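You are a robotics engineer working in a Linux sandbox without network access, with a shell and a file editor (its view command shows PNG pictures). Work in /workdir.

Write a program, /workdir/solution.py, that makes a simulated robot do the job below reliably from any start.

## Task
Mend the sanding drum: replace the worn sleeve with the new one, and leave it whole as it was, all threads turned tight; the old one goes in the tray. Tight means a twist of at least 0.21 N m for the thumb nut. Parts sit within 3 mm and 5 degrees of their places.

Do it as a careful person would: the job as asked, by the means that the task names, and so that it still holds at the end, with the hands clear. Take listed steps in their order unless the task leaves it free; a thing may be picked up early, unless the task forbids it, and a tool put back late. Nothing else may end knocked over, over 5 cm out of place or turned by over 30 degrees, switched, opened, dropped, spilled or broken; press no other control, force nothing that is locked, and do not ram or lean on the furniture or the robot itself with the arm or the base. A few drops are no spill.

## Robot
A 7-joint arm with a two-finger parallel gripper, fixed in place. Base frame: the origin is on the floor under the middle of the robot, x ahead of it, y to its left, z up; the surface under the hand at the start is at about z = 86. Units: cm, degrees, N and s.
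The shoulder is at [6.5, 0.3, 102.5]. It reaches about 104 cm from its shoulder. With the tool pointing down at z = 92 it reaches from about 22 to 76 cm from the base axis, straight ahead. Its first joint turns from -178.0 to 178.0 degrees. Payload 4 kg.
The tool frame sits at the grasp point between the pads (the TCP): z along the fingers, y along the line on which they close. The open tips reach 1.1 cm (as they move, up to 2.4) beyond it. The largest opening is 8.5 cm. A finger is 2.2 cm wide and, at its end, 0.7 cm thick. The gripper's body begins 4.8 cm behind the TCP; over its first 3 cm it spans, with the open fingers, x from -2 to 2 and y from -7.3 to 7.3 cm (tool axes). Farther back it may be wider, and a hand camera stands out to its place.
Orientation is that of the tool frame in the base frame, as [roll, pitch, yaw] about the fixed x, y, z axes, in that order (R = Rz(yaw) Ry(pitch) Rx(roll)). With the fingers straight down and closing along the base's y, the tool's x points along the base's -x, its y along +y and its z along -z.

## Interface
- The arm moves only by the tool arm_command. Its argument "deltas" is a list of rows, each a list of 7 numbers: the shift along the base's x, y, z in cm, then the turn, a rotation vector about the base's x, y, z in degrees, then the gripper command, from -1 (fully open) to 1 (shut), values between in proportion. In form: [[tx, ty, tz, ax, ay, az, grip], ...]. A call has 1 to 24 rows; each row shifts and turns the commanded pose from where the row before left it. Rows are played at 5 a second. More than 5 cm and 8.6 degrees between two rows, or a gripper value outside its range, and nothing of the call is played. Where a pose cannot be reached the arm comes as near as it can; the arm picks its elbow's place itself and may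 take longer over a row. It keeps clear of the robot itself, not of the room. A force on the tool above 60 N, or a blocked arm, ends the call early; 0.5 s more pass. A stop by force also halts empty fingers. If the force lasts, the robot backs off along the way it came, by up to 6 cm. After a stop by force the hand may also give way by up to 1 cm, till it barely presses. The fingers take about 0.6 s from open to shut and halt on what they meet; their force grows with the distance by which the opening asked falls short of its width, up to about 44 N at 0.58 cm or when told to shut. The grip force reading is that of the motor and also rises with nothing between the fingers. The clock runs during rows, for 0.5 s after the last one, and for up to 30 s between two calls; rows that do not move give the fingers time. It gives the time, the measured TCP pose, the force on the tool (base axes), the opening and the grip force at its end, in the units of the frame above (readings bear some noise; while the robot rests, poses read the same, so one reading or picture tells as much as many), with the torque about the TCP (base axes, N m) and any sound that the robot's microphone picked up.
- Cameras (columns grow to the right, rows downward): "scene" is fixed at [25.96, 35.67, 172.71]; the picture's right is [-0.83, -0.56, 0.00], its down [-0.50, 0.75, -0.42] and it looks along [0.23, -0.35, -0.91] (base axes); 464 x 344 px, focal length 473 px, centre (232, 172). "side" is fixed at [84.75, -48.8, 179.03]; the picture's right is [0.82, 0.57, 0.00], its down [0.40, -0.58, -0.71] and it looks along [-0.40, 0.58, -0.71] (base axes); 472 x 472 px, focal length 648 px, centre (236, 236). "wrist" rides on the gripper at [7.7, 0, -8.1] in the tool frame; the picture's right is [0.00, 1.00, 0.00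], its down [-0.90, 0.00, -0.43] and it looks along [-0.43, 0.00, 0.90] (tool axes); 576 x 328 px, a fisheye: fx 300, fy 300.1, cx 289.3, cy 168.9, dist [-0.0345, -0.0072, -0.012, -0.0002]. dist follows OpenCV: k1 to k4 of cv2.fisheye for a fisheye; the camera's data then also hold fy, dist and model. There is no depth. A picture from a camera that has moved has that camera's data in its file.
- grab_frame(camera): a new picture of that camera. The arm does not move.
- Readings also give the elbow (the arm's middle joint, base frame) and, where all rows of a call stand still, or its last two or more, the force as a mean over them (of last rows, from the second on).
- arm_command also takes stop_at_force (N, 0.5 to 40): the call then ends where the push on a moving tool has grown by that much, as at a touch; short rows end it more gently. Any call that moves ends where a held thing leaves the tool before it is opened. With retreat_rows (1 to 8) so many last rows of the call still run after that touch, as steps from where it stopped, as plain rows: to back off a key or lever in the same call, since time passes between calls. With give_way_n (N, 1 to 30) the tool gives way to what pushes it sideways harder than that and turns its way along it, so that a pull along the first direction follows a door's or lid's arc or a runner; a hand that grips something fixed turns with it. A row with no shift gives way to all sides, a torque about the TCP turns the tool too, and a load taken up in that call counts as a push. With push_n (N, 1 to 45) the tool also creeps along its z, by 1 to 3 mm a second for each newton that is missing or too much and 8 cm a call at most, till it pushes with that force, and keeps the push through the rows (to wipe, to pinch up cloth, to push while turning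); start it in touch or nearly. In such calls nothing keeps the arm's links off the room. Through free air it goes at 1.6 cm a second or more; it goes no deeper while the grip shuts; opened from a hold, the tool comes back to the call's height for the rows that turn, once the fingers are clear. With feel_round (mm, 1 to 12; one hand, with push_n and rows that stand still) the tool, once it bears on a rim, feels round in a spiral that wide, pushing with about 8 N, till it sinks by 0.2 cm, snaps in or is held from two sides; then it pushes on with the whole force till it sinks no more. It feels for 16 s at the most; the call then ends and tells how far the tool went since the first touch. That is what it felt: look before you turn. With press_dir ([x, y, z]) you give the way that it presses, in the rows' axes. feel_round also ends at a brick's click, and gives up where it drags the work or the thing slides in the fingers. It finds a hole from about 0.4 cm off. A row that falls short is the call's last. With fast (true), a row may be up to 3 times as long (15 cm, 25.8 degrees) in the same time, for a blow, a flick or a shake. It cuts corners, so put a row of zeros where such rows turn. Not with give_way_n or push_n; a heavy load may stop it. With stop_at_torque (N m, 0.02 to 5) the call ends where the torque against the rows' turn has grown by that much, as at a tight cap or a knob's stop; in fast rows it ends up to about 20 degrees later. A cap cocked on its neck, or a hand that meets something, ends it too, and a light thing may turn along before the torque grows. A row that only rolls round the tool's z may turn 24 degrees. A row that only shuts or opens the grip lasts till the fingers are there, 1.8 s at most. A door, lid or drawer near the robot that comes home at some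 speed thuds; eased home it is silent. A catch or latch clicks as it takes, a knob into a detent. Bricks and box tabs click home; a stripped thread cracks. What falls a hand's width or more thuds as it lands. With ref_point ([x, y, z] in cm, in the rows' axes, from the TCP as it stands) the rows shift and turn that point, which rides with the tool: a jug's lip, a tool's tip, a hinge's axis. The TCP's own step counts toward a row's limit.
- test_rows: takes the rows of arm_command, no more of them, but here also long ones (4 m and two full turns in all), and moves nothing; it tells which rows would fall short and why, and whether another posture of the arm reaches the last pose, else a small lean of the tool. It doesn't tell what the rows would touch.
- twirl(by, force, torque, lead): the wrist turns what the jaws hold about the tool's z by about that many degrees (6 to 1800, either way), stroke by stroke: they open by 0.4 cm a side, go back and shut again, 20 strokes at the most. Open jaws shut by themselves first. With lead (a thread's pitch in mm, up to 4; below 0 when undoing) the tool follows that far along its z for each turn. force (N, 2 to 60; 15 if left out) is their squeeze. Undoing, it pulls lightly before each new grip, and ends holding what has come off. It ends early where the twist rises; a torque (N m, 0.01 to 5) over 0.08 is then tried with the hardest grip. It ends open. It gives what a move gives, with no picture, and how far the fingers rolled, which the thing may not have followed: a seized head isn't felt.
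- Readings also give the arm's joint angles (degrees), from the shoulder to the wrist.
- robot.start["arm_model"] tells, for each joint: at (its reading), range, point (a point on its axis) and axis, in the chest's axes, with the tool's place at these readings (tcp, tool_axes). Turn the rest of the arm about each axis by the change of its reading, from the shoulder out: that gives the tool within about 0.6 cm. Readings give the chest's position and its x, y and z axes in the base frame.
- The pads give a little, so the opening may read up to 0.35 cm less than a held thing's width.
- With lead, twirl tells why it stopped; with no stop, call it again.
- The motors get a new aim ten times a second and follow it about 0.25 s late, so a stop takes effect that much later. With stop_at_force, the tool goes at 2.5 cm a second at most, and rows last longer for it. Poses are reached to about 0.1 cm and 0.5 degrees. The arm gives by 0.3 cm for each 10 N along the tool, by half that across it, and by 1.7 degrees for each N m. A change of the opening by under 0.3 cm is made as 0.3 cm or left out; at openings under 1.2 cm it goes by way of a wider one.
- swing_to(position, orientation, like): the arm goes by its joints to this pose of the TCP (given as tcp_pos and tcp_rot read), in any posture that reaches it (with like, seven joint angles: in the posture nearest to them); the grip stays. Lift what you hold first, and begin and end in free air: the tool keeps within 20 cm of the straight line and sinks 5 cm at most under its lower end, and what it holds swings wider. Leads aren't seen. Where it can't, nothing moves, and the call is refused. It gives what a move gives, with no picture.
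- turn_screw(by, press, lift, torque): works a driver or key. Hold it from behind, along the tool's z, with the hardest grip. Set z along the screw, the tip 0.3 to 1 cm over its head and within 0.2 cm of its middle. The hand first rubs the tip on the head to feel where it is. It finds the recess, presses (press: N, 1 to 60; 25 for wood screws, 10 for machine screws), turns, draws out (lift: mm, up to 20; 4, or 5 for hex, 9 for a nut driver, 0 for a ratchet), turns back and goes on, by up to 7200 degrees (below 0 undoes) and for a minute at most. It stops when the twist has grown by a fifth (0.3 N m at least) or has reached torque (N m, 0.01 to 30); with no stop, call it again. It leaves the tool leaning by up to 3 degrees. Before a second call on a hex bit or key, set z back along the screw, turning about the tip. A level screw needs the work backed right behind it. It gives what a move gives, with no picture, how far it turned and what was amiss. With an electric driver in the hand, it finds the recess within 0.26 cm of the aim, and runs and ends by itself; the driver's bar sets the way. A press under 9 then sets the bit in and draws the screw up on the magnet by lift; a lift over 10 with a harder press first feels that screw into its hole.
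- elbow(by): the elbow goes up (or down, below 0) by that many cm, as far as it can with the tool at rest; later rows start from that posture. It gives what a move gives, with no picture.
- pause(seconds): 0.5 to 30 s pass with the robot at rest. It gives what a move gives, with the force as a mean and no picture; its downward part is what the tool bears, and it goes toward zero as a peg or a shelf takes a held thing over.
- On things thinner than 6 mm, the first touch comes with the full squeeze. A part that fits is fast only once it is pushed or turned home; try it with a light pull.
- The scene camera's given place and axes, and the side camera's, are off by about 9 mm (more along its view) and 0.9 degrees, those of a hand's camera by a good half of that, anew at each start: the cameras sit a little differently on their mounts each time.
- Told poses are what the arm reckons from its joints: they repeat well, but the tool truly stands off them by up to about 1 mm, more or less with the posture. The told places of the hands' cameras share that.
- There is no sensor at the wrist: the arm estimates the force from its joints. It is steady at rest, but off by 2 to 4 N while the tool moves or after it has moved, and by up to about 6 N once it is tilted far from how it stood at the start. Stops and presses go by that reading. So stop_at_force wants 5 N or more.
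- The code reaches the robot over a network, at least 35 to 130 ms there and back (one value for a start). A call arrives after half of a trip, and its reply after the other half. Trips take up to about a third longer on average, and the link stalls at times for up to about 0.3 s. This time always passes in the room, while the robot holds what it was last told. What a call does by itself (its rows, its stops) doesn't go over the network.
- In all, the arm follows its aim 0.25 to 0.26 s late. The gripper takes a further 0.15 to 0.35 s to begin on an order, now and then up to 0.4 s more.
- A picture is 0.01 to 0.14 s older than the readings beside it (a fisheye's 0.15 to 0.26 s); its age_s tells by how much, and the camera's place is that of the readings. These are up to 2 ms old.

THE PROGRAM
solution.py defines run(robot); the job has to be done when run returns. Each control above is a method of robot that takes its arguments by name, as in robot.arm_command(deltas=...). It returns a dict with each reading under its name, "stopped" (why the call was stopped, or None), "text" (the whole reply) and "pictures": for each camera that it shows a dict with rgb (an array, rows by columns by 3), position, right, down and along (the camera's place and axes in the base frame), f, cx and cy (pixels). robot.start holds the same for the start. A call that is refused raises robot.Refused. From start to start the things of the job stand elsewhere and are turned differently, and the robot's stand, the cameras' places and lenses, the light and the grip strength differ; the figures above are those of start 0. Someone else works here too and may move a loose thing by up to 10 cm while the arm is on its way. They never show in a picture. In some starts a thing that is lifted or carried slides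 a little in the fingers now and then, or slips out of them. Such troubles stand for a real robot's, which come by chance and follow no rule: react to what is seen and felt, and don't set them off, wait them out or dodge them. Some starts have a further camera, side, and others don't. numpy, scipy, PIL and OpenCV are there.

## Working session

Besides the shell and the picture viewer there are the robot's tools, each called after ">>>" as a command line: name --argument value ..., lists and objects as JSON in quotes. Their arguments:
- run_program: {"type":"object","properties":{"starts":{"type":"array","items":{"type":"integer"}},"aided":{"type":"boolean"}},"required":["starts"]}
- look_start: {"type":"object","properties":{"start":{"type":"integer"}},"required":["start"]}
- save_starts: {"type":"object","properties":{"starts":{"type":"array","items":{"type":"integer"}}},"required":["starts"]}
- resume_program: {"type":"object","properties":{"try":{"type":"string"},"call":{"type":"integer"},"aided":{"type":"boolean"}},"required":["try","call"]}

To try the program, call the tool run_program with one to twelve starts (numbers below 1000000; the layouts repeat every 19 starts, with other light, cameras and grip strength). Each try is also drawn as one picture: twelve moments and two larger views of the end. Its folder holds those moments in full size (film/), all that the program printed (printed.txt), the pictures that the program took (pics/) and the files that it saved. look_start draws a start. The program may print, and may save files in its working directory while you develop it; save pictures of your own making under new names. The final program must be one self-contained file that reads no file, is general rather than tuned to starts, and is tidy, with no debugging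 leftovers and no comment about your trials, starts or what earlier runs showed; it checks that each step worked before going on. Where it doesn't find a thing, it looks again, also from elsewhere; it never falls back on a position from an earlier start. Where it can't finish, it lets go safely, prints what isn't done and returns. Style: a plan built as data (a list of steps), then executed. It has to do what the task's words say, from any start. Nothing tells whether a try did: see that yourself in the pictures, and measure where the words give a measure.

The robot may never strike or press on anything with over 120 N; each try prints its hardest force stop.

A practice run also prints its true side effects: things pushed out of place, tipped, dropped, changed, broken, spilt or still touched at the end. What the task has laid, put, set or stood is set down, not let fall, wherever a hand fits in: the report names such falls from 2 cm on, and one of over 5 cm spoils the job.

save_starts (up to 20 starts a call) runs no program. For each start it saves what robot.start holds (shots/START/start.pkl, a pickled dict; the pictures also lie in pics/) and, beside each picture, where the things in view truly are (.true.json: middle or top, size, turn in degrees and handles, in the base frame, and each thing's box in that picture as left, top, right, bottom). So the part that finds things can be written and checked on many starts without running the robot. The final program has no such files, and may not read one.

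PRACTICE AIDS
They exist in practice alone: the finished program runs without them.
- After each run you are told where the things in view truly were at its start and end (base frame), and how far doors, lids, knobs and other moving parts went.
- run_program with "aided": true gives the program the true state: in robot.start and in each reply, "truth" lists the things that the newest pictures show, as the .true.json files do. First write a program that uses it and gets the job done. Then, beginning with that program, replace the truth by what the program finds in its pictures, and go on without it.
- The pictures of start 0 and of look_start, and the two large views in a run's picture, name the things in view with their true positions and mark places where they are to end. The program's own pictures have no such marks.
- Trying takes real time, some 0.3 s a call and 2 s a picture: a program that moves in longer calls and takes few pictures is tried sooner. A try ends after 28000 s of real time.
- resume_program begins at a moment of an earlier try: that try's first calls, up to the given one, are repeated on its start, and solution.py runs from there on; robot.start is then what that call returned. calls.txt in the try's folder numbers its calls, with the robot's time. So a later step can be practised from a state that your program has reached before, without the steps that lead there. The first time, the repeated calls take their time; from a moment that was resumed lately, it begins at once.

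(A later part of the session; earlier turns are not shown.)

```bash
cd /workdir && cat src/d_job.py
```

```text
# --------------------------------------------------------------------------------------- the job

STROKE = 240                        # how far the hand turns the nut with one grip
STROKES = 15                        # more than the thread is long
LEAD = THREAD_PITCH * STROKE / 360  # how far the nut travels in a stroke
TWIST_DOUBT = 0.2                   # by how much the wrist's reading of a twist can be off


class Job:
    """What is known about the bench, and the steps that the plan is made of."""

    def __init__(self, robot):
        self.arm = Arm(robot)
        self.axis = None     # of the drum, as (x, y)
        self.relief = None
        self.tray = None
        self.poses = {}      # where each part that is not in the hand was last seen
        self.lost = set()    # parts that are no longer there
        self.held = None
        self.in_hand = None  # the held part's pose in tool axes

    # -- getting about

    def travel(self, place, heading, lean):
        """Up, across above everything, and down to `place` if that is lower."""
        arm = self.arm
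        arm.rise(TRAVEL)
        arm.go([*place[:2], max(place[2], TRAVEL)], heading, lean)
        if place[2] < TRAVEL - 0.2 and arm.lower(place[2], force=12):
            raise Trouble("something is in the way")

    def over_drum(self, z=TRAVEL):
        self.travel([*self.axis, z], self.arm.azimuth(self.axis), 0)

    def vantage(self, xy, height=38.0):
        """A pose from which the camera looks straight down on xy, or as near to that as the arm gets."""
        arm = self.arm
        heading = arm.azimuth(xy)
        place = np.array([*xy, BENCH + height - 10.6]) - 3.5 * bearing(heading)
        toward = 1 if np.linalg.norm((place - arm.shoulder)[:2]) < 50 else -1
        for _ in range(50):
            if arm.reaches(place, heading, 25):
                break
            place = place + toward * bearing(heading)
        return place, heading, 25

    def overview(self, xy, height=38.0):
        self.travel(*self.vantage(xy, height))
        view = self.arm.look()
        if self.relief:
            self.relief.add(view)
        return view

    def sweep(self):
        """Places to look down on that cover the bench before the arm, from the middle outward."""
        fan = [(52, 15), (42, 15), (62, 15), (55, 40), (55, -10), (42, 45), (42, -20), (66, 35), (66, -10),
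               (55, 70), (55, -45)]
        return [(self.arm.shoulder + radius * bearing(azimuth))[:2] for radius, azimuth in fan]

    def on_drum(self, pose):
        return np.linalg.norm(pose.foot[:2] - self.axis) < 0.6 and pose.foot[2] > BENCH + 3.5

    def heights(self, without=None):
        """A map of how high things stand, with the known ones entered as they are."""
        heights = self.relief.heights()

        def within(xy, radius):
            return np.linalg.norm(self.relief.grid[..., :2] - xy[:2], axis=2) < radius

        loose = {part: pose for part, pose in self.poses.items()
                 if part not in self.lost and not self.on_drum(pose)}
        heights[within(self.axis, 7.5) & (heights > BLOCK_TOP)] = BLOCK_TOP
        for part, pose in loose.items():
            heights[within(pose.foot, part.radius + 0.8)] = BENCH
        if self.tray is not None:
            heights[within(self.tray, 0.75 * TRAY_SIDE) & (heights > BENCH)] = TRAY_RIM
            heights[within(self.tray, 0.55 * TRAY_SIDE)] = TRAY_RIM
        for part, pose in loose.items():
            if part is not without:
                middle = pose.foot + pose.axis * part.height / 2
                heights[within(middle, part.radius + 0.3)] = 2 * middle[2] - BENCH
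        heights[within(self.axis, PLATE.radius + 0.2)] = DRUM_TOP + 1.3
        heights[within(self.axis, NUT.radius + 0.2)] = NUT.seat + NUT.height
        return heights

    def room(self, heights, points):
        """The least height of these points above anything that stands on the bench."""
        cells = np.round((points[:, :2] - self.relief.grid[0, 0, :2]) / Relief.STEP).astype(int)
        under = heights[tuple(np.clip(cells, 0, len(heights) - 1).T)]
        return np.min(np.where(under > BENCH, points[:, 2] - under, 9))

    def best_grip(self, part, foot, leans=(0, 8, 16, 24, 32)):
        """The tool's place, heading and lean for gripping the part that leave the most room round the hand."""
        arm = self.arm
        near = self.heights(without=part)
        wide = ndimage.maximum_filter(near, 5)
        shape = hand_shape(part.width + 1.6)
        options = []
        for heading in arm.azimuth(foot) + np.arange(-150, 151, 15):
            for lean in leans:
                turn = attitude(heading, lean)
                tips = foot + (part.tips + 1.1 * abs(np.sin(np.radians(lean)))) * UP
                place = tips - tip_reach(part.width) * turn.apply(UP)
                if arm.reaches(place, heading, lean) and arm.reaches([*place[:2], TRAVEL], heading, lean):
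                    points = place + turn.apply(shape)
                    score = (4 * min(self.room(near, points), 0.4) + 0.5 * np.clip(self.room(wide, points), -2, 0.4)
                             - 0.04 * abs(lean) - 0.002 * abs(heading - arm.azimuth(foot))
                             - 0.002 * abs(heading - arm.heading))
                    if self.room(near, points) > -0.8:
                        options.append((score, place, heading, lean))
        if not options:
            raise Trouble(f"there is no room for the hand at the {part.name}")
        return max(options, key=lambda option: option[0])[1:]

    # -- finding things

    def find_drum(self):
        """Finds the thumb nut, then views it all round to fix both the drum's axis and the camera's mounting."""
        arm = self.arm
        arm.swing(*self.vantage(self.sweep()[0]))
        arm.fingers(OPEN)
        for xy in self.sweep():
            far = self.overview(xy)
            seen = spot_upright(far, NUT, NUT.seat, xy, 26)
            if seen:
                above = self.overview(seen[1].foot[:2])
                seen = spot_upright(above, NUT, NUT.seat, seen[1].foot, 4)
            if seen and seen[0] > 0.55:
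                break
        else:
            raise Trouble("the drum is not in sight")
        guess = seen[1].foot
        heading = arm.azimuth(guess)
        views, poses = [], []
        for turn, clear, aside in [(0, 6.5, 0), (-90, 6.5, 0), (-90, 3.8, 0), (0, 3.8, -4), (0, 3.8, 4),
                                   (90, 3.8, 0), (90, 6.5, 0), (0, 3.8, 0)]:
            arm.go(guess + (NUT.height + clear) * UP + aside * bearing(heading + 90), heading + turn, 0)
            view = arm.look()
            seen = spot_upright(view, NUT, NUT.seat, guess, 2.5)
            if seen:
                views.append(view)
                poses.append(seen[1])
        if len(views) < 6:
            raise Trouble("the thumb nut was not made out from close by")
        mount, axis, misfit = calibrate(views, poses)
        if misfit > 0.04:
            raise Trouble("the views of the thumb nut do not agree")
        arm.mount, self.axis, self.relief = mount, axis, Relief(axis)
        for view in [far, above, *views]:
            view.remount(mount)
            self.relief.add(view)
        self.poses = {part: upright(axis, part.seat) for part in (NUT, COLLAR, PLATE, WORN)}

    def survey(self):
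        """Finds the tray and the new sleeve, and learns what stands round the drum."""
        sideways = bearing(self.arm.azimuth(self.axis) + 90)[:2]
        for index, xy in enumerate([self.axis - 13 * sideways, self.axis + 15 * sideways, *self.sweep()]):
            view = self.overview(xy)
            tray, sleeve = spot_tray(view, xy, 26), spot_upright(view, NEW, BENCH, xy, 28)
            if tray is not None:
                self.tray = tray
            if sleeve:
                self.poses[NEW] = sleeve[1]
            if index and self.tray is not None and NEW in self.poses:
                return
        raise Trouble("the tray or the new sleeve is not in sight")

    def floor_at(self, xy):
        in_tray = self.tray is not None and np.linalg.norm(xy[:2] - self.tray) < TRAY_SIDE / 2
        return TRAY_FLOOR if in_tray else BENCH

    def look_on_drum(self, part):
        """The part's pose if it is on the drum, at any height; else None. Ends with the hand above the drum."""
        self.over_drum()
        view = self.arm.look()
        poses = [upright(self.axis, z) for z in np.arange(part.seat - 0.3, SPINDLE_TOP + 0.1, 0.1)]
        scores = [likeness(view, part, pose, hollow=False) for pose in poses]
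        z = fit(view, part, poses[np.argmax(scores)], [UP], reaches=(1.5, 1.5)).foot[2]
        log("on drum", part.name, max(scores), z - part.seat)
        if max(scores) < 0.38:
            return None
        return upright(self.axis, part.seat if z - part.seat < (0.5 if part.bore > 1 else 0.2) else z)

    def close_look(self, part, guess):
        """Goes above where the part would be gripped, and gives its pose if it is seen there; else None."""
        for _ in range(3):
            self.poses[part] = guess
            self.lost.discard(part)
            place, heading, lean = self.best_grip(part, guess.foot)
            self.travel(place + 6 * UP, heading, lean)
            view = self.arm.look()
            seen = next(filter(None, (spot_upright(view, part, guess.foot[2], guess.foot, r) for r in (1.5, 12))), None)
            log("close", part.name, seen and seen[0], seen and seen[1].foot)
            if not seen:
                return None
            if np.linalg.norm(seen[1].foot - guess.foot) < 1:
                break
            guess = seen[1]
        return seen[1]

    def locate(self, part):
        """Looks for a part where it was last seen, then all round. Ends with the open hand above it."""
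        last = self.poses[part]
        self.arm.fingers(part.width + 1.6)

        def looks():
            if np.linalg.norm(last.foot[:2] - self.axis) < 3:
                yield self.look_on_drum(part)
            elif part not in self.lost:
                yield self.close_look(part, last)
            self.lost.add(part)
            for xy in [last.foot[:2], *self.sweep()[:2]]:
                seen = spot_upright(self.overview(xy, 32), part, BENCH, xy, 22)
                yield seen and self.close_look(part, seen[1])
            yield self.look_on_drum(part)

        pose = next(filter(None, looks()), None)
        self.poses[part] = pose or last
        if pose is None:
            self.lost.add(part)
            raise Trouble(f"the {part.name} is not in sight")
        self.lost.discard(part)
        return pose

    # -- holding things

    def carried(self):
        """The held part's pose as it was last measured in the hand."""
        arm = self.arm
        return Pose(arm.place + arm.turn.apply(self.in_hand.foot), arm.turn.apply(self.in_hand.axis))

    def carry(self, part, pose):
        back = self.arm.turn.inv()
        self.held, self.in_hand = part, Pose(back.apply(pose.foot - self.arm.place), back.apply(pose.axis))
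        self.poses.pop(part, None)

    def pinch(self, part):
        arm = self.arm
        arm.fingers(part.width - part.squeeze)
        if abs(arm.gap - part.width) > 0.35 or arm.reply["gripper_force"] < 5:
            arm.fingers(part.width + 1.6)
            raise Trouble(f"the fingers did not close on the {part.name}")

    def close_on(self, part, pose):
        """Grips the part, which the fingers stand round, and notes how it sits between them."""
        arm = self.arm
        self.pinch(part)
        sideways = unit(arm.turn.apply([0, 1, 0]) * [1, 1, 0])
        pose = Pose(pose.foot - ((pose.foot - arm.place) @ sideways) * sideways, pose.axis)
        self.carry(part, fit(arm.look(), part, pose, np.eye(3)[:2]))

    def check_hold(self):
        """Measures the held part anew, since it may have slid, and gives its pose."""
        arm, part, pose = self.arm, self.held, self.carried()
        if abs(arm.gap - part.width) < 0.4:
            view = arm.look()
            ahead, sideways, down = arm.turn.as_matrix().T
            kept = fit(view, part, pose, [ahead, sideways], reaches=(2.5, 1.5))
            starts = [Pose(pose.foot + drop * down + shift * ahead, pose.axis)
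                      for drop in np.arange(-0.4, 2, 0.2) for shift in (-0.4, -0.2, 0, 0.2, 0.4)]
            starts = [pose, max(starts, key=lambda start: likeness(view, part, start))]
            slid = max((fit(view, part, start, np.eye(3), [sideways]) for start in starts),
                       key=lambda found: likeness(view, part, found))
            steady = (np.linalg.norm(kept.foot - pose.foot) < 0.12
                      and likeness(view, part, kept) > likeness(view, part, slid) - 0.05)
            found = kept if steady else slid
            log("hold", part.name, "steady" if steady else "SLID", likeness(view, part, kept), arm.turn.inv().apply(kept.foot - pose.foot), "free", likeness(view, part, slid), arm.turn.inv().apply(slid.foot - pose.foot), self.pitch(slid), "foot", found.foot)
            if likeness(view, part, found) > 0.3:
                self.carry(part, found)
                return found
        self.poses[part], self.held = pose, None
        self.lost.add(part)
        raise Trouble(f"the {part.name} has slipped out of the fingers")

    def let_go(self, gap=1.6):
        part, pose = self.held, self.carried()
        self.arm.fingers(part.width + gap)
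        self.poses[part], self.held = pose, None

    def reach_round(self, part, pose):
        """Brings the open fingers down round a part that is on the drum."""
        arm = self.arm
        z = pose.foot[2] + part.tips + tip_reach(part.width)
        above = pose.foot[2] + part.height + tip_reach(part.width) + 0.5
        arm.go_exactly([*self.axis, max(above, SPINDLE_TOP + 2.8)], arm.azimuth(self.axis), 0)
        if arm.lower(z, pace=0.4):
            raise Trouble(f"the fingers do not get round the {part.name}")

    def wind_back(self, foot, sense):
        """Takes a new grip on the nut, whose foot is at this height, at the beginning of a stroke."""
        arm = self.arm
        arm.fingers(NUT.width + 1.1)
        place = np.array([*self.axis, foot + NUT.tips + tip_reach(NUT.width)])
        if np.linalg.norm(arm.aim[0] - place) > 0.02:
            arm.go(place)
        if arm.roll(arm.azimuth(self.axis) - sense * STROKE / 2):
            raise Trouble(f"the hand does not turn ({arm.reply['stopped']})")
        self.pinch(NUT)

    def stroke(self, sense, pull=0.0, **options):
        """Turns the gripped nut, off the spindle (sense 1) or onto it (-1), following its thread."""
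        arm = self.arm
        return arm.roll(arm.azimuth(self.axis) + sense * STROKE / 2, arm.aim[0][2] + sense * LEAD + pull, **options)

    def comes_free(self):
        """Pulls lightly at the gripped nut, and gives whether it came along."""
        arm = self.arm
        start = arm.place
        arm.move(arm.aim[0] + 1.2 * UP, pace=0.25, stop_at_force=10)
        return arm.place[2] > start[2] + 0.4

    def unscrew(self, pose):
        arm, foot = self.arm, pose.foot[2]
        self.reach_round(NUT, pose)
        for _ in range(STROKES):
            self.wind_back(foot, 1)
            self.stroke(1, pull=0.15)
            foot = min(foot + LEAD, THREAD_START)
            if foot > THREAD_START - 0.15 and self.comes_free():
                arm.rise(arm.place[2] + 1, pace=0.5)
                self.carry(NUT, upright(arm.place, arm.place[2] - NUT.tips - tip_reach(NUT.width)))
                return
        arm.fingers(NUT.width + 1.6)
        raise Trouble("the thumb nut does not come off")

    def pull_off(self, part, pose):
        """Draws a part up off the spindle, with a little turning where it drags."""
        arm = self.arm
        self.reach_round(part, pose)
        self.close_on(part, pose)
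        free = arm.place[2] + SPINDLE_TOP + 0.8 - pose.foot[2]
        heading = arm.heading
        for turn in (0, 12, -12, 12, -12, 12):
            if not arm.move([*arm.aim[0][:2], free], heading + turn, 0, pace=0.4, stop_at_force=20):
                return
            if "force" not in arm.reply["stopped"]:
                break
        self.let_go()
        raise Trouble(f"the {part.name} did not come off the spindle")

    def pick_up(self, part, pose):
        arm = self.arm
        place, heading, lean = self.best_grip(part, pose.foot)
        if abs(heading - arm.heading) > 5 or abs(lean - arm.lean) > 3:
            self.travel(place + 6 * UP, heading, lean)
        arm.go(place + (part.height - part.tips + 1) * UP, heading, lean, pace=1.5)
        if arm.lower(place[2], pace=0.4):
            raise Trouble(f"the fingers do not get round the {part.name}")
        seen = spot_upright(arm.look(), part, pose.foot[2], pose.foot, 1.0)
        if not seen or np.linalg.norm(seen[1].foot - pose.foot) > 0.4:
            raise Trouble(f"the {part.name} is no longer where it was")
        self.close_on(part, seen[1])
        arm.rise(arm.place[2] + 1.5, pace=0.7)

    def take(self, part):
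        """Gets the part into the hand, from wherever it is."""
        if self.held is not part:
            pose = self.locate(part)
            if not self.on_drum(pose):
                self.pick_up(part, pose)
            elif part is NUT:
                self.unscrew(pose)
            else:
                self.pull_off(part, pose)
        self.check_hold()

    # -- putting things down

    def free_place(self, part):
        """A bare stretch of bench near the drum with room for the part and the hand."""
        arm, grid = self.arm, self.relief.grid
        view = self.overview(self.axis - 2 * bearing(arm.azimuth(self.axis))[:2])
        pixels = view.project(grid)
        bare = view.inside(pixels) & (view.read(bare_bench(view, self.axis), pixels) > 0.5)
        margin = ndimage.distance_transform_edt(bare & (self.heights() <= BENCH)) * Relief.STEP - part.radius
        to_drum = np.linalg.norm(grid[..., :2] - self.axis, axis=2)
        to_arm = np.linalg.norm(grid[..., :2] - arm.shoulder[:2], axis=2)
        score = np.minimum(margin, 4.5) - 0.12 * abs(to_drum - 12) - 0.25 * np.maximum(abs(to_arm - 48) - 8, 0)
        score[(margin < 1.2) | (to_drum < 9) | (to_drum > 30)] = -np.inf
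        while np.isfinite(score.max()):
            place = grid[np.unravel_index(score.argmax(), score.shape)]
            try:
                self.best_grip(part, place, leans=(-4,))
                log("free place", part.name, place, margin[np.unravel_index(score.argmax(), score.shape)])
                return place
            except Trouble:
                score[np.linalg.norm(grid - place, axis=2) < 2] = -np.inf
        raise Trouble("there is no free place on the bench")

    def set_down(self, foot):
        """Stands the held part at `foot`, by touch."""
        arm, part = self.arm, self.held
        lean = arm.lean + self.pitch(self.carried())
        _, heading, lean = self.best_grip(part, foot, leans=(lean,))
        hang = attitude(heading, lean).apply(self.in_hand.foot)
        self.travel(foot - hang + 4 * UP, heading, lean)
        pose = self.check_hold()
        arm.go(arm.aim[0] + foot + 1.0 * UP - pose.foot, heading, lean + self.pitch(pose), pace=1.0)
        touched = arm.lower(arm.place[2] + foot[2] - 1.0 - self.carried().foot[2], force=6, pace=0.25)
        if not touched or self.carried().foot[2] > foot[2] + 0.6:
            raise Trouble(f"the {part.name} did not come to rest")
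        self.let_go()
        self.poses[part] = upright(self.poses[part].foot, foot[2])
        arm.rise(arm.place[2] + 6, pace=1.0)
        seen = spot_upright(arm.look(), part, foot[2], foot, 2.5)
        log("set", part.name, seen and seen[0])
        if not seen:
            raise Trouble(f"the {part.name} is not where it was put")
        self.poses[part] = seen[1]

    def pitch(self, pose):
        """By how much the hand has to lean for the held part to stand upright."""
        return np.degrees(np.arctan2(pose.axis @ bearing(self.arm.heading), pose.axis[2]))

    def set_aside(self, part):
        place = self.free_place(part)
        self.take(part)
        self.set_down(place)

    def find_tray(self):
        for xy in [self.tray, *self.sweep()]:
            tray = spot_tray(self.overview(xy), xy, 24)
            if tray is not None:
                self.tray = tray
                return
        raise Trouble("the tray is not in sight")

    def put_in_tray(self, part):
        self.take(part)
        self.find_tray()
        self.set_down(np.array([*self.tray, TRAY_FLOOR]))
        self.find_tray()
        if np.linalg.norm(self.poses[part].foot[:2] - self.tray) > TRAY_SIDE / 2 - part.radius + 0.5:
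            raise Trouble(f"the {part.name} is not in the tray")

    # -- putting it together

    def hold_over_spindle(self, heading, z):
        """Holds the part upright over the spindle with its foot at z."""
        arm = self.arm
        pitch = self.pitch(self.carried())
        lean = round(arm.lean) if abs(pitch) < 2 else arm.lean + pitch
        place = np.array([*self.axis, z]) - attitude(heading, lean).apply(self.in_hand.foot)
        arm.go_exactly(place, heading, lean)

    def thread_on(self, part, heading):
        """Lowers the held part onto the spindle till it bears."""
        arm = self.arm
        mouth = DRUM_TOP if part.bore > 1 else SPINDLE_TOP
        self.travel([*self.axis, TRAVEL], heading, arm.lean)
        self.check_hold()
        for feel in (False, False, True, True):
            for _ in range(3):
                self.hold_over_spindle(heading, mouth + 0.7)
                pose = self.check_hold()
                if np.linalg.norm(pose.foot[:2] - self.axis) < 0.09 and abs(self.pitch(pose)) < 2.5:
                    break
            hang = self.carried().foot[2] - arm.place[2]
            arm.lower(part.seat - 0.5 - hang, force=7, pace=0.25)
            log("threaded", part.name, arm.place[2] + hang)
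            if feel and arm.place[2] + hang > mouth - 0.18:
                arm.play([[0] * 6] * 3, push_n=8, feel_round=3)
                arm.lower(part.seat - 0.5 - hang, force=7, pace=0.25)
                log("felt", arm.place[2] + hang)
            if arm.place[2] + hang < mouth - (0.18 if part is NUT else 0.8):
                return
            pose = self.check_hold()
            ray = unit(pose.foot - arm.look().eye)
            borne = Pose(pose.foot + ray * (mouth - pose.foot[2]) / ray[2], pose.axis)
            log("borne", borne.foot)
            self.carry(part, borne)
            arm.rise(arm.place[2] + 0.8, pace=0.5)
        raise Trouble(f"the {part.name} does not go onto the spindle")

    def put_on(self, part):
        arm = self.arm
        self.take(part)
        self.thread_on(part, arm.azimuth(self.axis))
        if self.carried().foot[2] > part.seat + 0.2:
            arm.lower(arm.place[2] + part.seat - 0.5 - self.carried().foot[2], force=18, pace=0.2)
        self.let_go()
        pose = self.look_on_drum(part)
        if pose is None or pose.foot[2] > part.seat:
            raise Trouble(f"the {part.name} is not seated")
        self.poses[part] = pose

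    def run_down(self, foot):
        """Spins the nut down its thread till the twist rises or it must have come home."""
        for _ in range(STROKES):
            self.wind_back(max(foot, NUT.seat), -1)
            foot -= LEAD
            if self.stroke(-1, stop_at_torque=TIGHT + TWIST_DOUBT) or foot < NUT.seat - 4 * LEAD:
                break
        self.arm.fingers(NUT.width + 1.6)

    def resists(self, twist):
        """Turns the seated nut slowly with a new grip, and gives whether the twist rose by this much."""
        arm = self.arm
        arm.fingers(NUT.width + 1.1)
        arm.roll(arm.azimuth(self.axis) + 30)
        self.pinch(NUT)
        return "torque" in (arm.roll(arm.azimuth(self.axis) - 30, step=3, stop_at_torque=twist) or "")

    def screw_on(self, part):
        arm = self.arm
        self.take(part)
        self.thread_on(part, arm.azimuth(self.axis) + STROKE / 2)
        self.stroke(-1, push_n=6)
        if self.comes_free():
            raise Trouble(f"the thread of the {part.name} has not caught")
        self.let_go(1.1)
        self.poses[part] = upright(self.axis, THREAD_START)
        self.run_down(THREAD_START - LEAD)
        for _ in range(4):
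            pose = self.look_on_drum(part)
            if pose is None:
                break
            self.reach_round(part, pose)
            if pose.foot[2] == part.seat and sum(self.resists(TIGHT + TWIST_DOUBT) for _ in range(2)) == 2:
                arm.fingers(part.width + 1.6)
                self.poses[part] = pose
                return
            self.run_down(pose.foot[2])
        raise Trouble(f"the {part.name} is not screwed home")

    def stand_clear(self):
        self.overview(self.axis)


# The plan: what each step is to bring about, the method that does it, and the part it is done to.
PLAN = [
    ("find the drum", Job.find_drum, ()),
    ("find the tray and the new sleeve", Job.survey, ()),
    ("take off the thumb nut", Job.set_aside, (NUT,)),
    ("take off the blue collar", Job.set_aside, (COLLAR,)),
    ("take off the pressure plate", Job.set_aside, (PLATE,)),
    ("put the worn sleeve in the tray", Job.put_in_tray, (WORN,)),
    ("put on the new sleeve", Job.put_on, (NEW,)),
    ("put back the pressure plate", Job.put_on, (PLATE,)),
    ("put back the blue collar", Job.put_on, (COLLAR,)),
    ("screw the thumb nut tight", Job.screw_on, (NUT,)),
    ("stand clear", Job.stand_clear, ()),
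]
ATTEMPTS = 4


def run(robot):
    job = Job(robot)
    for index, (aim, step, parts) in enumerate(PLAN):
        for _ in range(ATTEMPTS):
            try:
                step(job, *parts)
                break
            except (Trouble, robot.Refused) as trouble:
                print(f"{aim}: {trouble}")
        else:
            print("Not done: " + "; ".join(later for later, _, _ in PLAN[index:]))
            return
    print("The drum is mended.")
```

```bash
cd /workdir && cat src/b_vision.py
```

```text
# ---------------------------------------------------------------------------------------- seeing

# Ranges of hue, saturation and log brightness, each taken against the grey of the bench.
COLOURS = {
    "red": ((-20, 32), (0.25, 9), (-9, 9)),
    "brass": ((57, 115), (0.1, 9), (-9, 9)),
    "yellow": ((66, 100), (0.27, 9), (-1.2, 9)),
    "blue": ((200, 270), (0.14, 9), (-9, 9)),
    "brown": ((30, 90), (0.08, 0.6), (-9, -0.45)),
    "steel": ((-60, 300), (0, 0.22), (-1.3, 9)),
}
GLOSSY = ("brass", "steel")  # these may also glare white


class View:
    """One picture of the hand's fisheye camera; `mount` corrects its told place and axes."""

    def __init__(self, picture, mount):
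        self.picture = picture
        self.rgb = picture["rgb"].astype(np.float32)
        self.focal = np.array([picture["f"], picture.get("fy", picture["f"])])
        self.middle = np.array([picture["cx"], picture["cy"]])
        self.lens = [*np.asarray(picture["dist"])[::-1], 1.0]
        self.remount(mount)
        smooth = cv2.GaussianBlur(self.rgb, (0, 0), 0.8)
        self.log = np.log(smooth + 8)
        dx, dy = (cv2.Sobel(self.log, cv2.CV_32F, *d, scale=1 / 8) for d in ((1, 0), (0, 1)))
        self.slope = np.sqrt((dx * dx + dy * dy).mean(2))
        twice = ((dx + 1j * dy) ** 2).mean(2) / (self.slope ** 2 + 0.012 ** 2)
        self.grain = np.dstack([twice.real, twice.imag]).astype(np.float32)
        tint = self.log[..., [0, 2]] - self.log[..., [1]]
        grey = (np.linalg.norm(tint, axis=2) < 0.3) & (smooth.min(2) > 90)
        if grey.sum() < 500:
            grey = smooth.min(2) >= np.median(smooth.min(2))
        self.tint = tint - np.median(tint[grey], axis=0)
        self.light = self.log[..., 1] - np.median(self.log[..., 1][grey])
        self.masks = {}

    def remount(self, mount):
        told = np.column_stack([self.picture[k] for k in ("right", "down", "along")])
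        self.eye = np.asarray(self.picture["position"]) + told @ mount[:3]
        self.axes = told @ Rotation.from_rotvec(mount[3:], degrees=True).as_matrix()

    def project(self, points):
        q = (points - self.eye) @ self.axes
        off = np.hypot(q[..., 0], q[..., 1]) + 1e-9
        angle = np.minimum(np.arctan2(off, q[..., 2]), 1.25)
        bent = angle * np.polyval(self.lens, angle * angle)
        return q[..., :2] * (bent / off)[..., None] * self.focal + self.middle

    def ground(self, pixels, z):
        """Where the rays of these pixels meet the level z."""
        m = (np.asarray(pixels, float) - self.middle) / self.focal
        angles = np.linspace(0, 1.25, 500)
        angle = np.interp(np.linalg.norm(m, axis=-1), angles * np.polyval(self.lens, angles ** 2), angles)
        ray = np.concatenate([unit(m) * np.sin(angle)[..., None], np.cos(angle)[..., None]], -1) @ self.axes.T
        return self.eye + ray * ((z - self.eye[2]) / np.minimum(ray[..., 2], -0.05))[..., None]

    def inside(self, pixels):
        size = np.array(self.rgb.shape[1::-1])
        lit = np.linalg.norm((pixels - self.middle) / self.focal, axis=-1) < 0.92
        return lit & np.all((pixels > 2) & (pixels < size - 3), axis=-1)

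    def read(self, image, pixels, smooth=cv2.INTER_LINEAR):
        """The image's values at these pixels, zero outside it."""
        flat = pixels.reshape(-1, 2).astype(np.float32)
        rows = np.resize(flat, (len(flat) // 1000 + 1, 1000, 2))
        values = cv2.remap(np.asarray(image, np.float32), rows, None, smooth)
        return values.reshape(-1, *image.shape[2:])[:len(flat)].reshape(pixels.shape[:-1] + image.shape[2:])

    def shows(self, colour):
        """Which pixels have this colour, with the light's cast taken out."""
        if colour not in self.masks:
            red, blue = self.tint[..., 0], self.tint[..., 1]
            measures = (np.degrees(np.arctan2(-blue, red)) + 60) % 360 - 60, np.hypot(red, blue), self.light
            mask = np.all([(m >= low) & (m <= high) for m, (low, high) in zip(measures, COLOURS[colour])], axis=0)
            if colour in GLOSSY:
                mask |= (self.rgb.min(2) > 200) & (self.light > 0.12)
            self.masks[colour] = mask.astype(np.float32)
        return self.masks[colour]


def circle(pose, radius, level, count):
    """Points round a part's axis, with the outward direction at each."""
    first = unit(np.cross(pose.axis, [0.0, 1.0, 0.0] if abs(pose.axis[2]) > 0.5 else UP))
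    turn = np.linspace(0, 2 * np.pi, count, endpoint=False)[:, None]
    out = np.cos(turn) * first + np.sin(turn) * np.cross(pose.axis, first)
    return pose.foot + level * pose.axis + radius * out, out


def hidden(part, pose, points, eye):
    """Which points the part itself hides from the eye."""
    path = points[:, None] - pose.foot + np.linspace(0.08, 7, 70)[:, None] * unit(eye - points)[:, None]
    level = path @ pose.axis
    off = np.linalg.norm(path - level[..., None] * pose.axis, axis=2)
    return np.any([(off < r - 0.02) & (off > part.bore + 0.02) & (level > low + 0.02) & (level < high - 0.02)
                   for r, low, high in part.tiers], axis=(0, 2))


def outline(part, pose, eye):
    """The part's edges as seen from the eye: points, and the direction of the edge at each."""
    facing = (eye - pose.foot) @ pose.axis > part.height / 2
    rims = [(r, level) for r, low, high in part.tiers for level in (low, high)]
    points, along = [], []
    for radius, level in rims + [(part.bore, part.height if facing else 0.0)]:
        rim, out = circle(pose, radius, level, 60 if radius > 1 else 40)
        points.append(rim)
        along.append(np.cross(pose.axis, out))
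    sideways = eye - pose.foot - ((eye - pose.foot) @ pose.axis) * pose.axis
    for radius, low, high in part.tiers:
        cos = radius / np.linalg.norm(sideways)
        if cos < 0.8 and high - low > 1:
            levels = np.arange(low + 0.3, high - 0.2, 0.25)[:, None]
            for sin in np.array([-1, 1]) * np.sqrt(1 - cos * cos):
                out = cos * unit(sideways) + sin * np.cross(pose.axis, unit(sideways))
                points.append(pose.foot + radius * out + levels * pose.axis)
                along.append(np.tile(pose.axis, (len(levels), 1)))
    points, along = np.vstack(points), np.vstack(along)
    seen = ~hidden(part, pose, points, eye)
    return points[seen], along[seen]


def across(view, points, along):
    """The points' pixels, and the direction across the edge at each."""
    pixels = view.project(points)
    run = unit(view.project(points + 0.02 * along) - pixels)
    return pixels, run[..., ::-1] * [1, -1]


def edge_match(view, pixels, normals):
    """For each pixel: 1 where the picture has an edge that runs as expected, about 0 on plain ground."""
    twice = np.stack([normals[..., 0] ** 2 - normals[..., 1] ** 2, 2 * normals[..., 0] * normals[..., 1]], -1)
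    return (view.read(view.grain, pixels) * twice).sum(-1)


def trace(view, points, along, reach):
    """Looks across each expected edge for the real one. Gives which were found, where, and the normals."""
    pixels, normals = across(view, points, along)
    steps = np.arange(-reach - 1.5, reach + 1.6, 0.25)
    lines = view.read(view.rgb, pixels[:, None] + steps[:, None] * normals[:, None], cv2.INTER_CUBIC)
    rise = np.linalg.norm(ndimage.gaussian_filter1d(lines, 3, axis=1, order=1, mode="nearest"), axis=2)
    before, here, after = rise[:, :-2], rise[:, 1:-1], rise[:, 2:]
    steps = steps[1:-1]
    peaks = here * (here > before) * (here >= after) * (abs(steps) <= reach) * np.exp(-1.5 * (steps / reach) ** 2)
    best = (np.arange(len(pixels)), peaks.argmax(1))
    bend = np.minimum(before[best] - 2 * here[best] + after[best], -1e-9)
    shift = steps[best[1]] + 0.125 * (before[best] - after[best]) / bend
    found = (peaks[best] > 0.4) & view.inside(pixels)
    return found, (pixels + shift[:, None] * normals)[found], normals[found]


def fit(view, part, pose, shifts, turns=(), reaches=(4, 2.5, 1.5, 1.5)):
    """Moves the pose along `shifts` and about `turns` till the part's edges lie on the picture's."""
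    shifts, turns = np.reshape(shifts, (-1, 3)), np.reshape(turns, (-1, 3))
    for reach in reaches:
        points, along = outline(part, pose, view.eye)
        found, pixels, normals = trace(view, points, along, reach)
        if found.sum() < 15:
            break
        pivot = pose.foot + part.height * pose.axis

        def moved(x, these):
            return Rotation.from_rotvec(x[len(shifts):] @ turns).apply(these - pivot) + pivot + x[:len(shifts)] @ shifts

        def misfit(x):
            return np.append(((view.project(moved(x, points[found])) - pixels) * normals).sum(1), 0.5 * x)

        x = least_squares(misfit, np.zeros(len(shifts) + len(turns)), loss="cauchy", f_scale=reach / 4).x
        foot, top = moved(x, np.array([pose.foot, pose.foot + pose.axis]))
        pose = Pose(foot, top - foot)
    return pose


def skin(part, pose, eye, hollow):
    """Points on the part's surface that the eye sees."""
    rings = [(r, low + share * (high - low)) for r, low, high in part.tiers for share in (0.3, 0.7)]
    if part.bore < 1:
        rings += [(r, level) for outer, *levels in part.tiers for r in (0.65, outer - 0.2) for level in levels]
    elif hollow:
        rings += [(part.bore, level) for _, level in rings]
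    points = np.vstack([circle(pose, r, level, 24)[0] for r, level in rings])
    return points[~hidden(part, pose, points, eye)]


def likeness(view, part, pose, hollow=True):
    """How well the picture shows the part in this pose: up to 1, and 0 if its colour is wrong."""
    points, along = outline(part, pose, view.eye)
    pixels, normals = across(view, points, along)
    surface = skin(part, pose, view.eye, hollow)
    if len(pixels) < 20 or len(surface) < 10 or view.inside(pixels).mean() < 0.8:
        return 0.0
    coloured = view.shows(part.colour)
    around = circle(Pose(pose.foot + pose.axis * part.height / 2, unit(view.eye - pose.foot)),
                    np.hypot(part.radius, part.height / 2) + 0.3, 0, 36)[0]
    if view.read(coloured, view.project(surface)).mean() < 0.55:
        return 0.0
    if part is COLLAR and view.read(coloured, view.project(around)).mean() > 0.6:
        return 0.0
    match = edge_match(view, pixels, normals)
    off = np.linalg.norm(np.cross(points - pose.foot, pose.axis), axis=1)
    outer = match[off > part.bore + 0.01].mean()
    radii = [r for r, _, _ in part.tiers] + [part.bore] * (hollow or part.bore > 1)
    rims = [match[on].mean() for on in (abs(off - r) < 0.01 for r in radii) if on.sum() > 20]
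    return (outer + min(outer, *rims)) / 2 if rims else outer


def level_grid(centre, reach, step, z):
    line = np.arange(-reach, reach + step / 2, step)
    x, y = np.meshgrid(centre[0] + line, centre[1] + line, indexing="ij")
    return np.dstack([x, y, np.full_like(x, z)])


def ring_places(view, rings, centre, reach, count=4):
    """The places near `centre` that look most like level circles (radius, z) about one upright axis."""
    step = 0.1
    total = 0
    for radius, z in rings:
        border = round(radius / step) + 3
        grid = level_grid(centre, round(reach / step) * step + border * step, step, z)
        flat = cv2.GaussianBlur(view.read(view.log, view.project(grid)), (0, 0), 0.7)
        dx, dy = (cv2.Sobel(flat, cv2.CV_32F, *d, scale=1 / 8) for d in ((1, 0), (0, 1)))
        twice = ((dx + 1j * dy) ** 2).mean(2) / ((dx * dx + dy * dy).mean(2) + 0.015 ** 2)
        offsets = np.arange(-border, border + 1)
        spoke = offsets[None, :] + 1j * offsets[:, None]
        weight = np.exp(-0.5 * ((abs(spoke) - radius / step) / 0.8) ** 2)
        kernel = weight / weight.sum() * np.exp(2j * np.angle(spoke))
        score = cv2.filter2D(twice.real, -1, kernel.real) + cv2.filter2D(twice.imag, -1, kernel.imag)
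        inner = np.s_[border:-border, border:-border]
        total = total + score[inner] * view.inside(view.project(grid[inner]))
    peaks = np.argwhere((total == ndimage.maximum_filter(total, 9)) & (total > 0.15 * len(rings)))
    return [grid[inner][i, j, :2] for i, j in sorted(peaks, key=lambda p: -total[tuple(p)])[:count]]


def spot_upright(view, part, z, centre, reach):
    """The part standing with its foot at z near `centre`, as (score, pose), or None."""
    rings = [(part.radius, z + max(part.tiers)[2]), (part.bore, z + part.height)]
    found = []
    for xy in ring_places(view, rings, centre, reach, count=6 if reach > 3 else 2):
        pose = fit(view, part, upright(xy, z), np.eye(3)[:2], reaches=(2.5, 1.5, 1.5))
        found.append((likeness(view, part, pose), pose))
    return max((f for f in found if f[0] > 0.4), key=lambda f: f[0], default=None)


def calibrate(views, poses):
    """From views of the seated nut all round: the camera's true mounting, and the drum's axis."""
    top = NUT.seat + NUT.height
    rims = []
    for view, pose in zip(views, poses):
        for index, radius in enumerate((NUT.radius, NUT.bore)):
            points, out = circle(pose, radius, NUT.height, 60)
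            rims.append((view, index, trace(view, points, np.cross(UP, out), 2.5)[1]))

    def misfit(x):
        for view in views:
            view.remount(x[:6])
        gaps = [np.linalg.norm(view.ground(pixels, top)[:, :2] - x[6:8], axis=1) - x[8 + index]
                for view, index, pixels in rims]
        return np.concatenate([*gaps, 0.1 * x[:6]])

    guess = [0] * 6 + [*np.mean([pose.foot[:2] for pose in poses], axis=0), NUT.radius, NUT.bore]
    x = least_squares(misfit, guess, loss="soft_l1", f_scale=0.03).x
    return x[:6], x[6:8], np.median(abs(misfit(x)))


def bare_bench(view, centre):
    """Which pixels show bare bench: plain grey ground that is joined to the ground round `centre`."""
    plain = (ndimage.maximum_filter(view.slope, 3) < 0.035) & (np.linalg.norm(view.tint, axis=2) < 0.17)
    plain = (plain & (view.light > -1.0)).astype(np.uint8)
    drum = np.vstack([circle(upright(centre, z), PLATE.radius + 0.4, 0, 24)[0] for z in (BENCH, DRUM_TOP + 1.5)])
    cv2.fillConvexPoly(plain, cv2.convexHull(view.project(drum).astype(np.int32)), 0)
    patches, count = ndimage.label(plain)
    ring = view.project(np.vstack([circle(upright(centre, BENCH), r, 0, 90)[0] for r in (8, 10, 12, 14)]))
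    hits = view.read(patches, ring[view.inside(ring)], cv2.INTER_NEAREST).astype(int)
    keep = np.bincount(hits, minlength=count + 1) >= 12
    keep[0] = False
    return ndimage.binary_dilation(keep[patches], iterations=2)


class Relief:
    """The most that anything on the bench can be high: a ray that reaches bare bench passed through air."""
    STEP, REACH = 0.5, 42.0
    LEVELS = np.array([0, 0.8, 1.6, 2.4, 3.2, 4, 5, 6, 7, 8, 10, 12, 14, 17])

    def __init__(self, centre):
        self.centre = np.array(centre[:2])
        self.grid = level_grid(centre, self.REACH, self.STEP, BENCH)
        self.air = np.zeros((len(self.LEVELS), *self.grid.shape[:2]), bool)

    def add(self, view):
        bare = bare_bench(view, self.centre)
        for air, level in zip(self.air, self.LEVELS):
            pixels = view.project(self.grid + level * UP)
            air |= view.inside(pixels) & (view.read(bare, pixels) > 0.99)

    def heights(self):
        """Things stand on the bench, so each ends under the lowest air above its place."""
        return BENCH + np.where(self.air.any(0), self.LEVELS[self.air.argmax(0)], self.LEVELS[-1])


def spot_tray(view, centre, reach):
    """The middle of the yellow tray near `centre`, or None."""
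    step = 0.15
    grid = level_grid(centre, reach + TRAY_SIDE, step, TRAY_RIM - 0.3)
    pixels = view.project(grid)
    yellow = (view.read(view.shows("yellow"), pixels) > 0.5) & view.inside(pixels)
    patches, count = ndimage.label(ndimage.binary_opening(ndimage.binary_closing(yellow, iterations=1)))
    for label in np.flatnonzero(np.bincount(patches.ravel())[1:] * step ** 2 > 25) + 1:
        cells = np.argwhere(patches == label).astype(np.float32)
        middle, sides, _ = cv2.minAreaRect(cells)
        filled = cv2.contourArea(cv2.convexHull(cells)) / (sides[0] * sides[1])
        if filled > 0.88 and np.all(abs(np.array(sides) * step - TRAY_SIDE - 0.3) < 1.2):
            return grid[0, 0, :2] + np.array(middle) * step
    return None
```

```bash
cd /workdir && cat dev/hooks.py build.sh dev/lg.sh dev/ctx.sh dev/short.py dev/lib.py dev/mk.py; cat dev/x1.py; ls runs; ls runs/013_start5
```

```text
# ---- development only
import builtins, traceback, os
np.set_printoptions(suppress=True, precision=2, linewidth=200)
_f = None
def log(*a):
    global _f
    if _f is None: _f = open("log.txt", "w")
    builtins.print(*[round(float(x), 2) if isinstance(x, (float, np.floating)) else x for x in a], file=_f, flush=True)
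def print(*a):
    log("PRINT", *a); builtins.print(*[str(x)[:150] for x in a])
class _Proxy:
    def __init__(s, r): s.r = r; s.start = r.start; s.Refused = r.Refused; s.n = 0
    def __getattr__(s, name):
        def call(**kw):
            s.n += 1
            rep = getattr(s.r, name)(**kw)
            if name == "grab_frame":
                T = [f"{t['name'][:3]} {t['centre']} {t['tilt']}" + (f" y{t['yaw']:.0f}" if t['name'][0]=='t' else "") for t in rep.get("truth") or [] if t["name"] in [p.name for p in (NUT, COLLAR, PLATE, WORN, NEW)]]
                log(f"  #{s.n} pic", *T)
            elif "tcp_pos" in rep:
                extra = rep["text"].split("chest axes")[1].split("\n", 1)[1:] or [""]
                log(f"  #{s.n}", name[:5], {k: v for k, v in kw.items() if k not in ("deltas", "like", "position", "orientation")} or "", "t", rep["t"], rep["tcp_pos"], rep["tcp_rot"], "F", rep["wrist_force"], "Tz", rep["ft_torque"][2], "gap", rep["finger_gap"], rep["gripper_force"], "j3/7", rep["joint angles"][2], rep["joint angles"][6], "el", rep["elbow"][2], extra[0].replace("\n", " | ").replace("the force on the tool changed by as much as was asked; the commanded pose now lies on the row's line, as far along as the tool got", "FORCE")[:260])
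            return rep
        return call
def _trace(name):
    f = getattr(Job, name)
    def g(self, *a, **k):
        log(">", name, *[getattr(x, "name", "") for x in a], "wall", int(os.times()[4]) % 100000)
        r = f(self, *a, **k)
        if name == "find_drum": log("mount", self.arm.mount.round(4).tolist(), "axis", self.axis.round(3).tolist())
        return r
    setattr(Job, name, g); return f, g
_m = dict(_trace(n) for n, v in list(vars(Job).items()) if callable(v) and n in ("find_drum", "survey", "set_aside", "put_in_tray", "put_on", "screw_on", "tighten", "inspect", "locate", "run_down", "pick_up", "pull_off", "unscrew", "set_down", "thread_on", "stand_up", "turn_over", "give_up"))
PLAN = [(a, _m.get(s, s), p) for a, s, p in PLAN]
_run = run
def run(robot):
    try: _run(_Proxy(robot))
    except Exception:
        log(traceback.format_exc()); raise
#!/bin/bash
cd /workdir
if [ "$1" = final ]; then cat src/[a-d]_*.py | grep -v '^\s*log(' > solution.py
else cat src/[a-d]_*.py dev/hooks.py $1 > solution.py; fi
python3 -c "import ast;ast.parse(open('solution.py').read())"
#!/bin/bash
# lg.sh run from to [width]
d=$(ls -d /workdir/runs/$1* | head -1)
awk -v a=$2 -v b=$3 '{ if (match($0,/^  #[0-9]+/)) n=substr($0,4,RLENGTH-3)+0; if (n>=a && n<=b) print }' $d/log.txt | sed -e "s/'stop_at_force'/saf/; s/'force': 30, //; s/, 'lead': -\?1.25//; s/arm_c //; s/stopped in row/row/" | cut -c1-${4:-200}
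#!/bin/bash
# ctx.sh run pattern before after [nth] [keep]
d=$(ls -d /workdir/runs/$1* | head -1)
n=$(grep -n "$2" $d/log.txt | sed -n "${5:-1}p" | cut -d: -f1)
sed -n "$((n-$3)),$((n+$4))p" $d/log.txt | /workdir/dev/short.py ${6:-thu}
#!/usr/bin/env python3
import sys,re
keep=sys.argv[1].split(',')
for l in sys.stdin:
    l=l.rstrip()
    for k in ('new','pre','blu','thu','wor'):
        if k not in keep: l=re.sub(k+r' \[[^]]*\] \d+( y-?\d+)? ?','',l)
    l=re.sub(r' j3/7 .* el [\d.]+','',l); l=re.sub(r' t [\d.]+','',l); l=re.sub(r' wall \d+','',l)
    for a,b in (("arm_c ",""),("'stop_at_force': ","saf"),("'stop_at_torque': ","sat"),("stopped in row","row"),("; the commanded pose is now the measured one",""),("the torque grew by the amount asked","TORQUE"),(", ",","),("  "," "),("-179.","-9."),("179.","9."),("180.0","0")): l=l.replace(a,b)
    print(l[:200])
import sys,pickle,glob,time,json,re,os
exec(open('/workdir/src/a_parts.py').read()+open('/workdir/src/b_vision.py').read()+open('/workdir/src/c_arm.py').read()+open('/workdir/src/d_job.py').read())
np.set_printoptions(suppress=True,precision=2,linewidth=160)
def picmap(run):
    d=glob.glob(f'/workdir/runs/{run}*')[0]
    g=[int(l.split()[0]) for l in open(d+'/calls.txt') if 'grab_frame' in l]
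    f=sorted(glob.glob(d+'/pics/*_wrist.png'))[1:]
    return dict(zip(g[len(g)-len(f):],f))
def mount_of(run):
    d=glob.glob(f'/workdir/runs/{run}*')[0]
    for l in open(d+'/log.txt'):
        if l.startswith('mount'):
            a,b=re.findall(r'\[.*?\]',l); return np.array(eval(a)),np.array(eval(b))
    return np.zeros(6),None
def P(run,n,mount=None):
    f=picmap(run)[n]; c=json.load(open(f[:-3]+'json')); c['rgb']=cv2.imread(f)[:,:,::-1].copy()
    return View(c,mount_of(run)[0] if mount is None else mount)
def L(f,m=np.zeros(6)):
    d=pickle.load(open(f,'rb')); v=View(d['cam'],m); v.truth={t['name']:t for t in d['truth']}; return v
def draw(v,items=(),sc=2,box=None,label=''):
    im=cv2.resize(v.picture['rgb'][:,:,::-1],None,fx=sc,fy=sc,interpolation=cv2.INTER_CUBIC)
    for part,pose in items:
        for p in v.project(outline(part,pose,v.eye)[0]):
            cv2.circle(im,(int((p[0]+.5)*sc),int((p[1]+.5)*sc)),1,(0,255,0),-1)
    if box: im=im[int(box[2]*sc):int(box[3]*sc),int(box[0]*sc):int(box[1]*sc)].copy()
    cv2.putText(im,str(label),(4,14),0,0.5,(0,255,255),1)
    return im
def sheet(ims,cols):
    ims=list(ims)
    while len(ims)%cols: ims.append(ims[0]*0)
    cv2.imwrite('/workdir/dev/t.png',np.vstack([np.hstack(ims[i:i+cols]) for i in range(0,len(ims),cols)]))
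def truths(run):
    d=glob.glob(f'/workdir/runs/{run}*')[0]; out={}
    for l in open(d+'/log.txt'):
        m=re.match(r'  #(\d+) pic (.*)',l)
        if m: out[int(m[1])]={k:(np.array(eval(c)),int(t)) for k,c,t in re.findall(r'(\w+) (\[.*?\]) (\d+)',m[2])}
    return out
KEY={'thu':NUT,'blu':COLLAR,'pre':PLATE,'wor':WORN,'new':NEW}
import sys,re,glob
l=[l for l in open(glob.glob(f'/workdir/runs/{sys.argv[1]}*')[0]+'/log.txt') if l.startswith('mount')][0]
a,b=re.findall(r'\[.*?\]',l)
open('/workdir/dev/extra.py','w').write(f'\nMOUNT={a}\nAXIS={b}\n'+open(sys.argv[2]).read())

def _run(robot):
    job=Job(robot); arm=job.arm
    arm.mount=np.array(MOUNT); job.axis=np.array(AXIS); arm.asked_gap=4.72
    def nut():
        r=robot.r.grab_frame(camera="wrist")
        t=[t for t in r["truth"] if t["name"]=="thumb nut"]
        return t and t[0]["yaw"]
    def roll(deg, dz, step=24, **o):
        n=int(np.ceil(abs(deg)/step))
        return arm.play([[0,0,dz/n,0,0,deg/n]]*n+[[0]*6]*2, **o)
    def series(name,deg,n):
        out=[]
        for k in range(n):
            roll(deg,0); r=arm.reply
            out.append(f"{r['tcp_rot'][2]:.1f}/{nut()}/{r['ft_torque'][2]}/{r['finger_gap']}")
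        log("S",name,"  ".join(out))
    roll(10,0)
    arm.fingers(0)
    series("tighten",-3,20)
    arm.fingers(4.2); arm.fingers(0)
    series("undo",2,16)
    arm.fingers(4.2)
    series("free",-3,10)
    arm.fingers(0)
    series("tighten",-3,16)
    arm.fingers(4.2)
    for th in (0.25,0.3,0.4,0.5,0.6):
        roll(-arm.heading+30,0); arm.fingers(0); a=arm.heading; why=roll(-60,0,step=3,stop_at_torque=th); log("S stop",th,round(arm.heading-a,1),nut(),arm.reply['ft_torque'][2],why); arm.fingers(4.2)
    for th in (0.1,0.15,0.2,0.25):
        roll(-arm.heading+30,0); a=arm.heading; why=roll(-60,0,step=3,stop_at_torque=th); log("S free stop",th,round(arm.heading-a,1),arm.reply['ft_torque'][2],why)
002_start0
003_start0
004_start0
005_start0
006_start0
007_start0
007_start13
007_start3
007_start4
007_start8
008_start0
009_start1
009_start2
009_start3
009_start4
010_start4
011_start4
012_start4
013_start0
013_start1
013_start2
013_start5
013_start6
013_start7
013_start8
013_start9
calls.txt
film
film.png
log.txt
pics
printed.txt
solution.py
```

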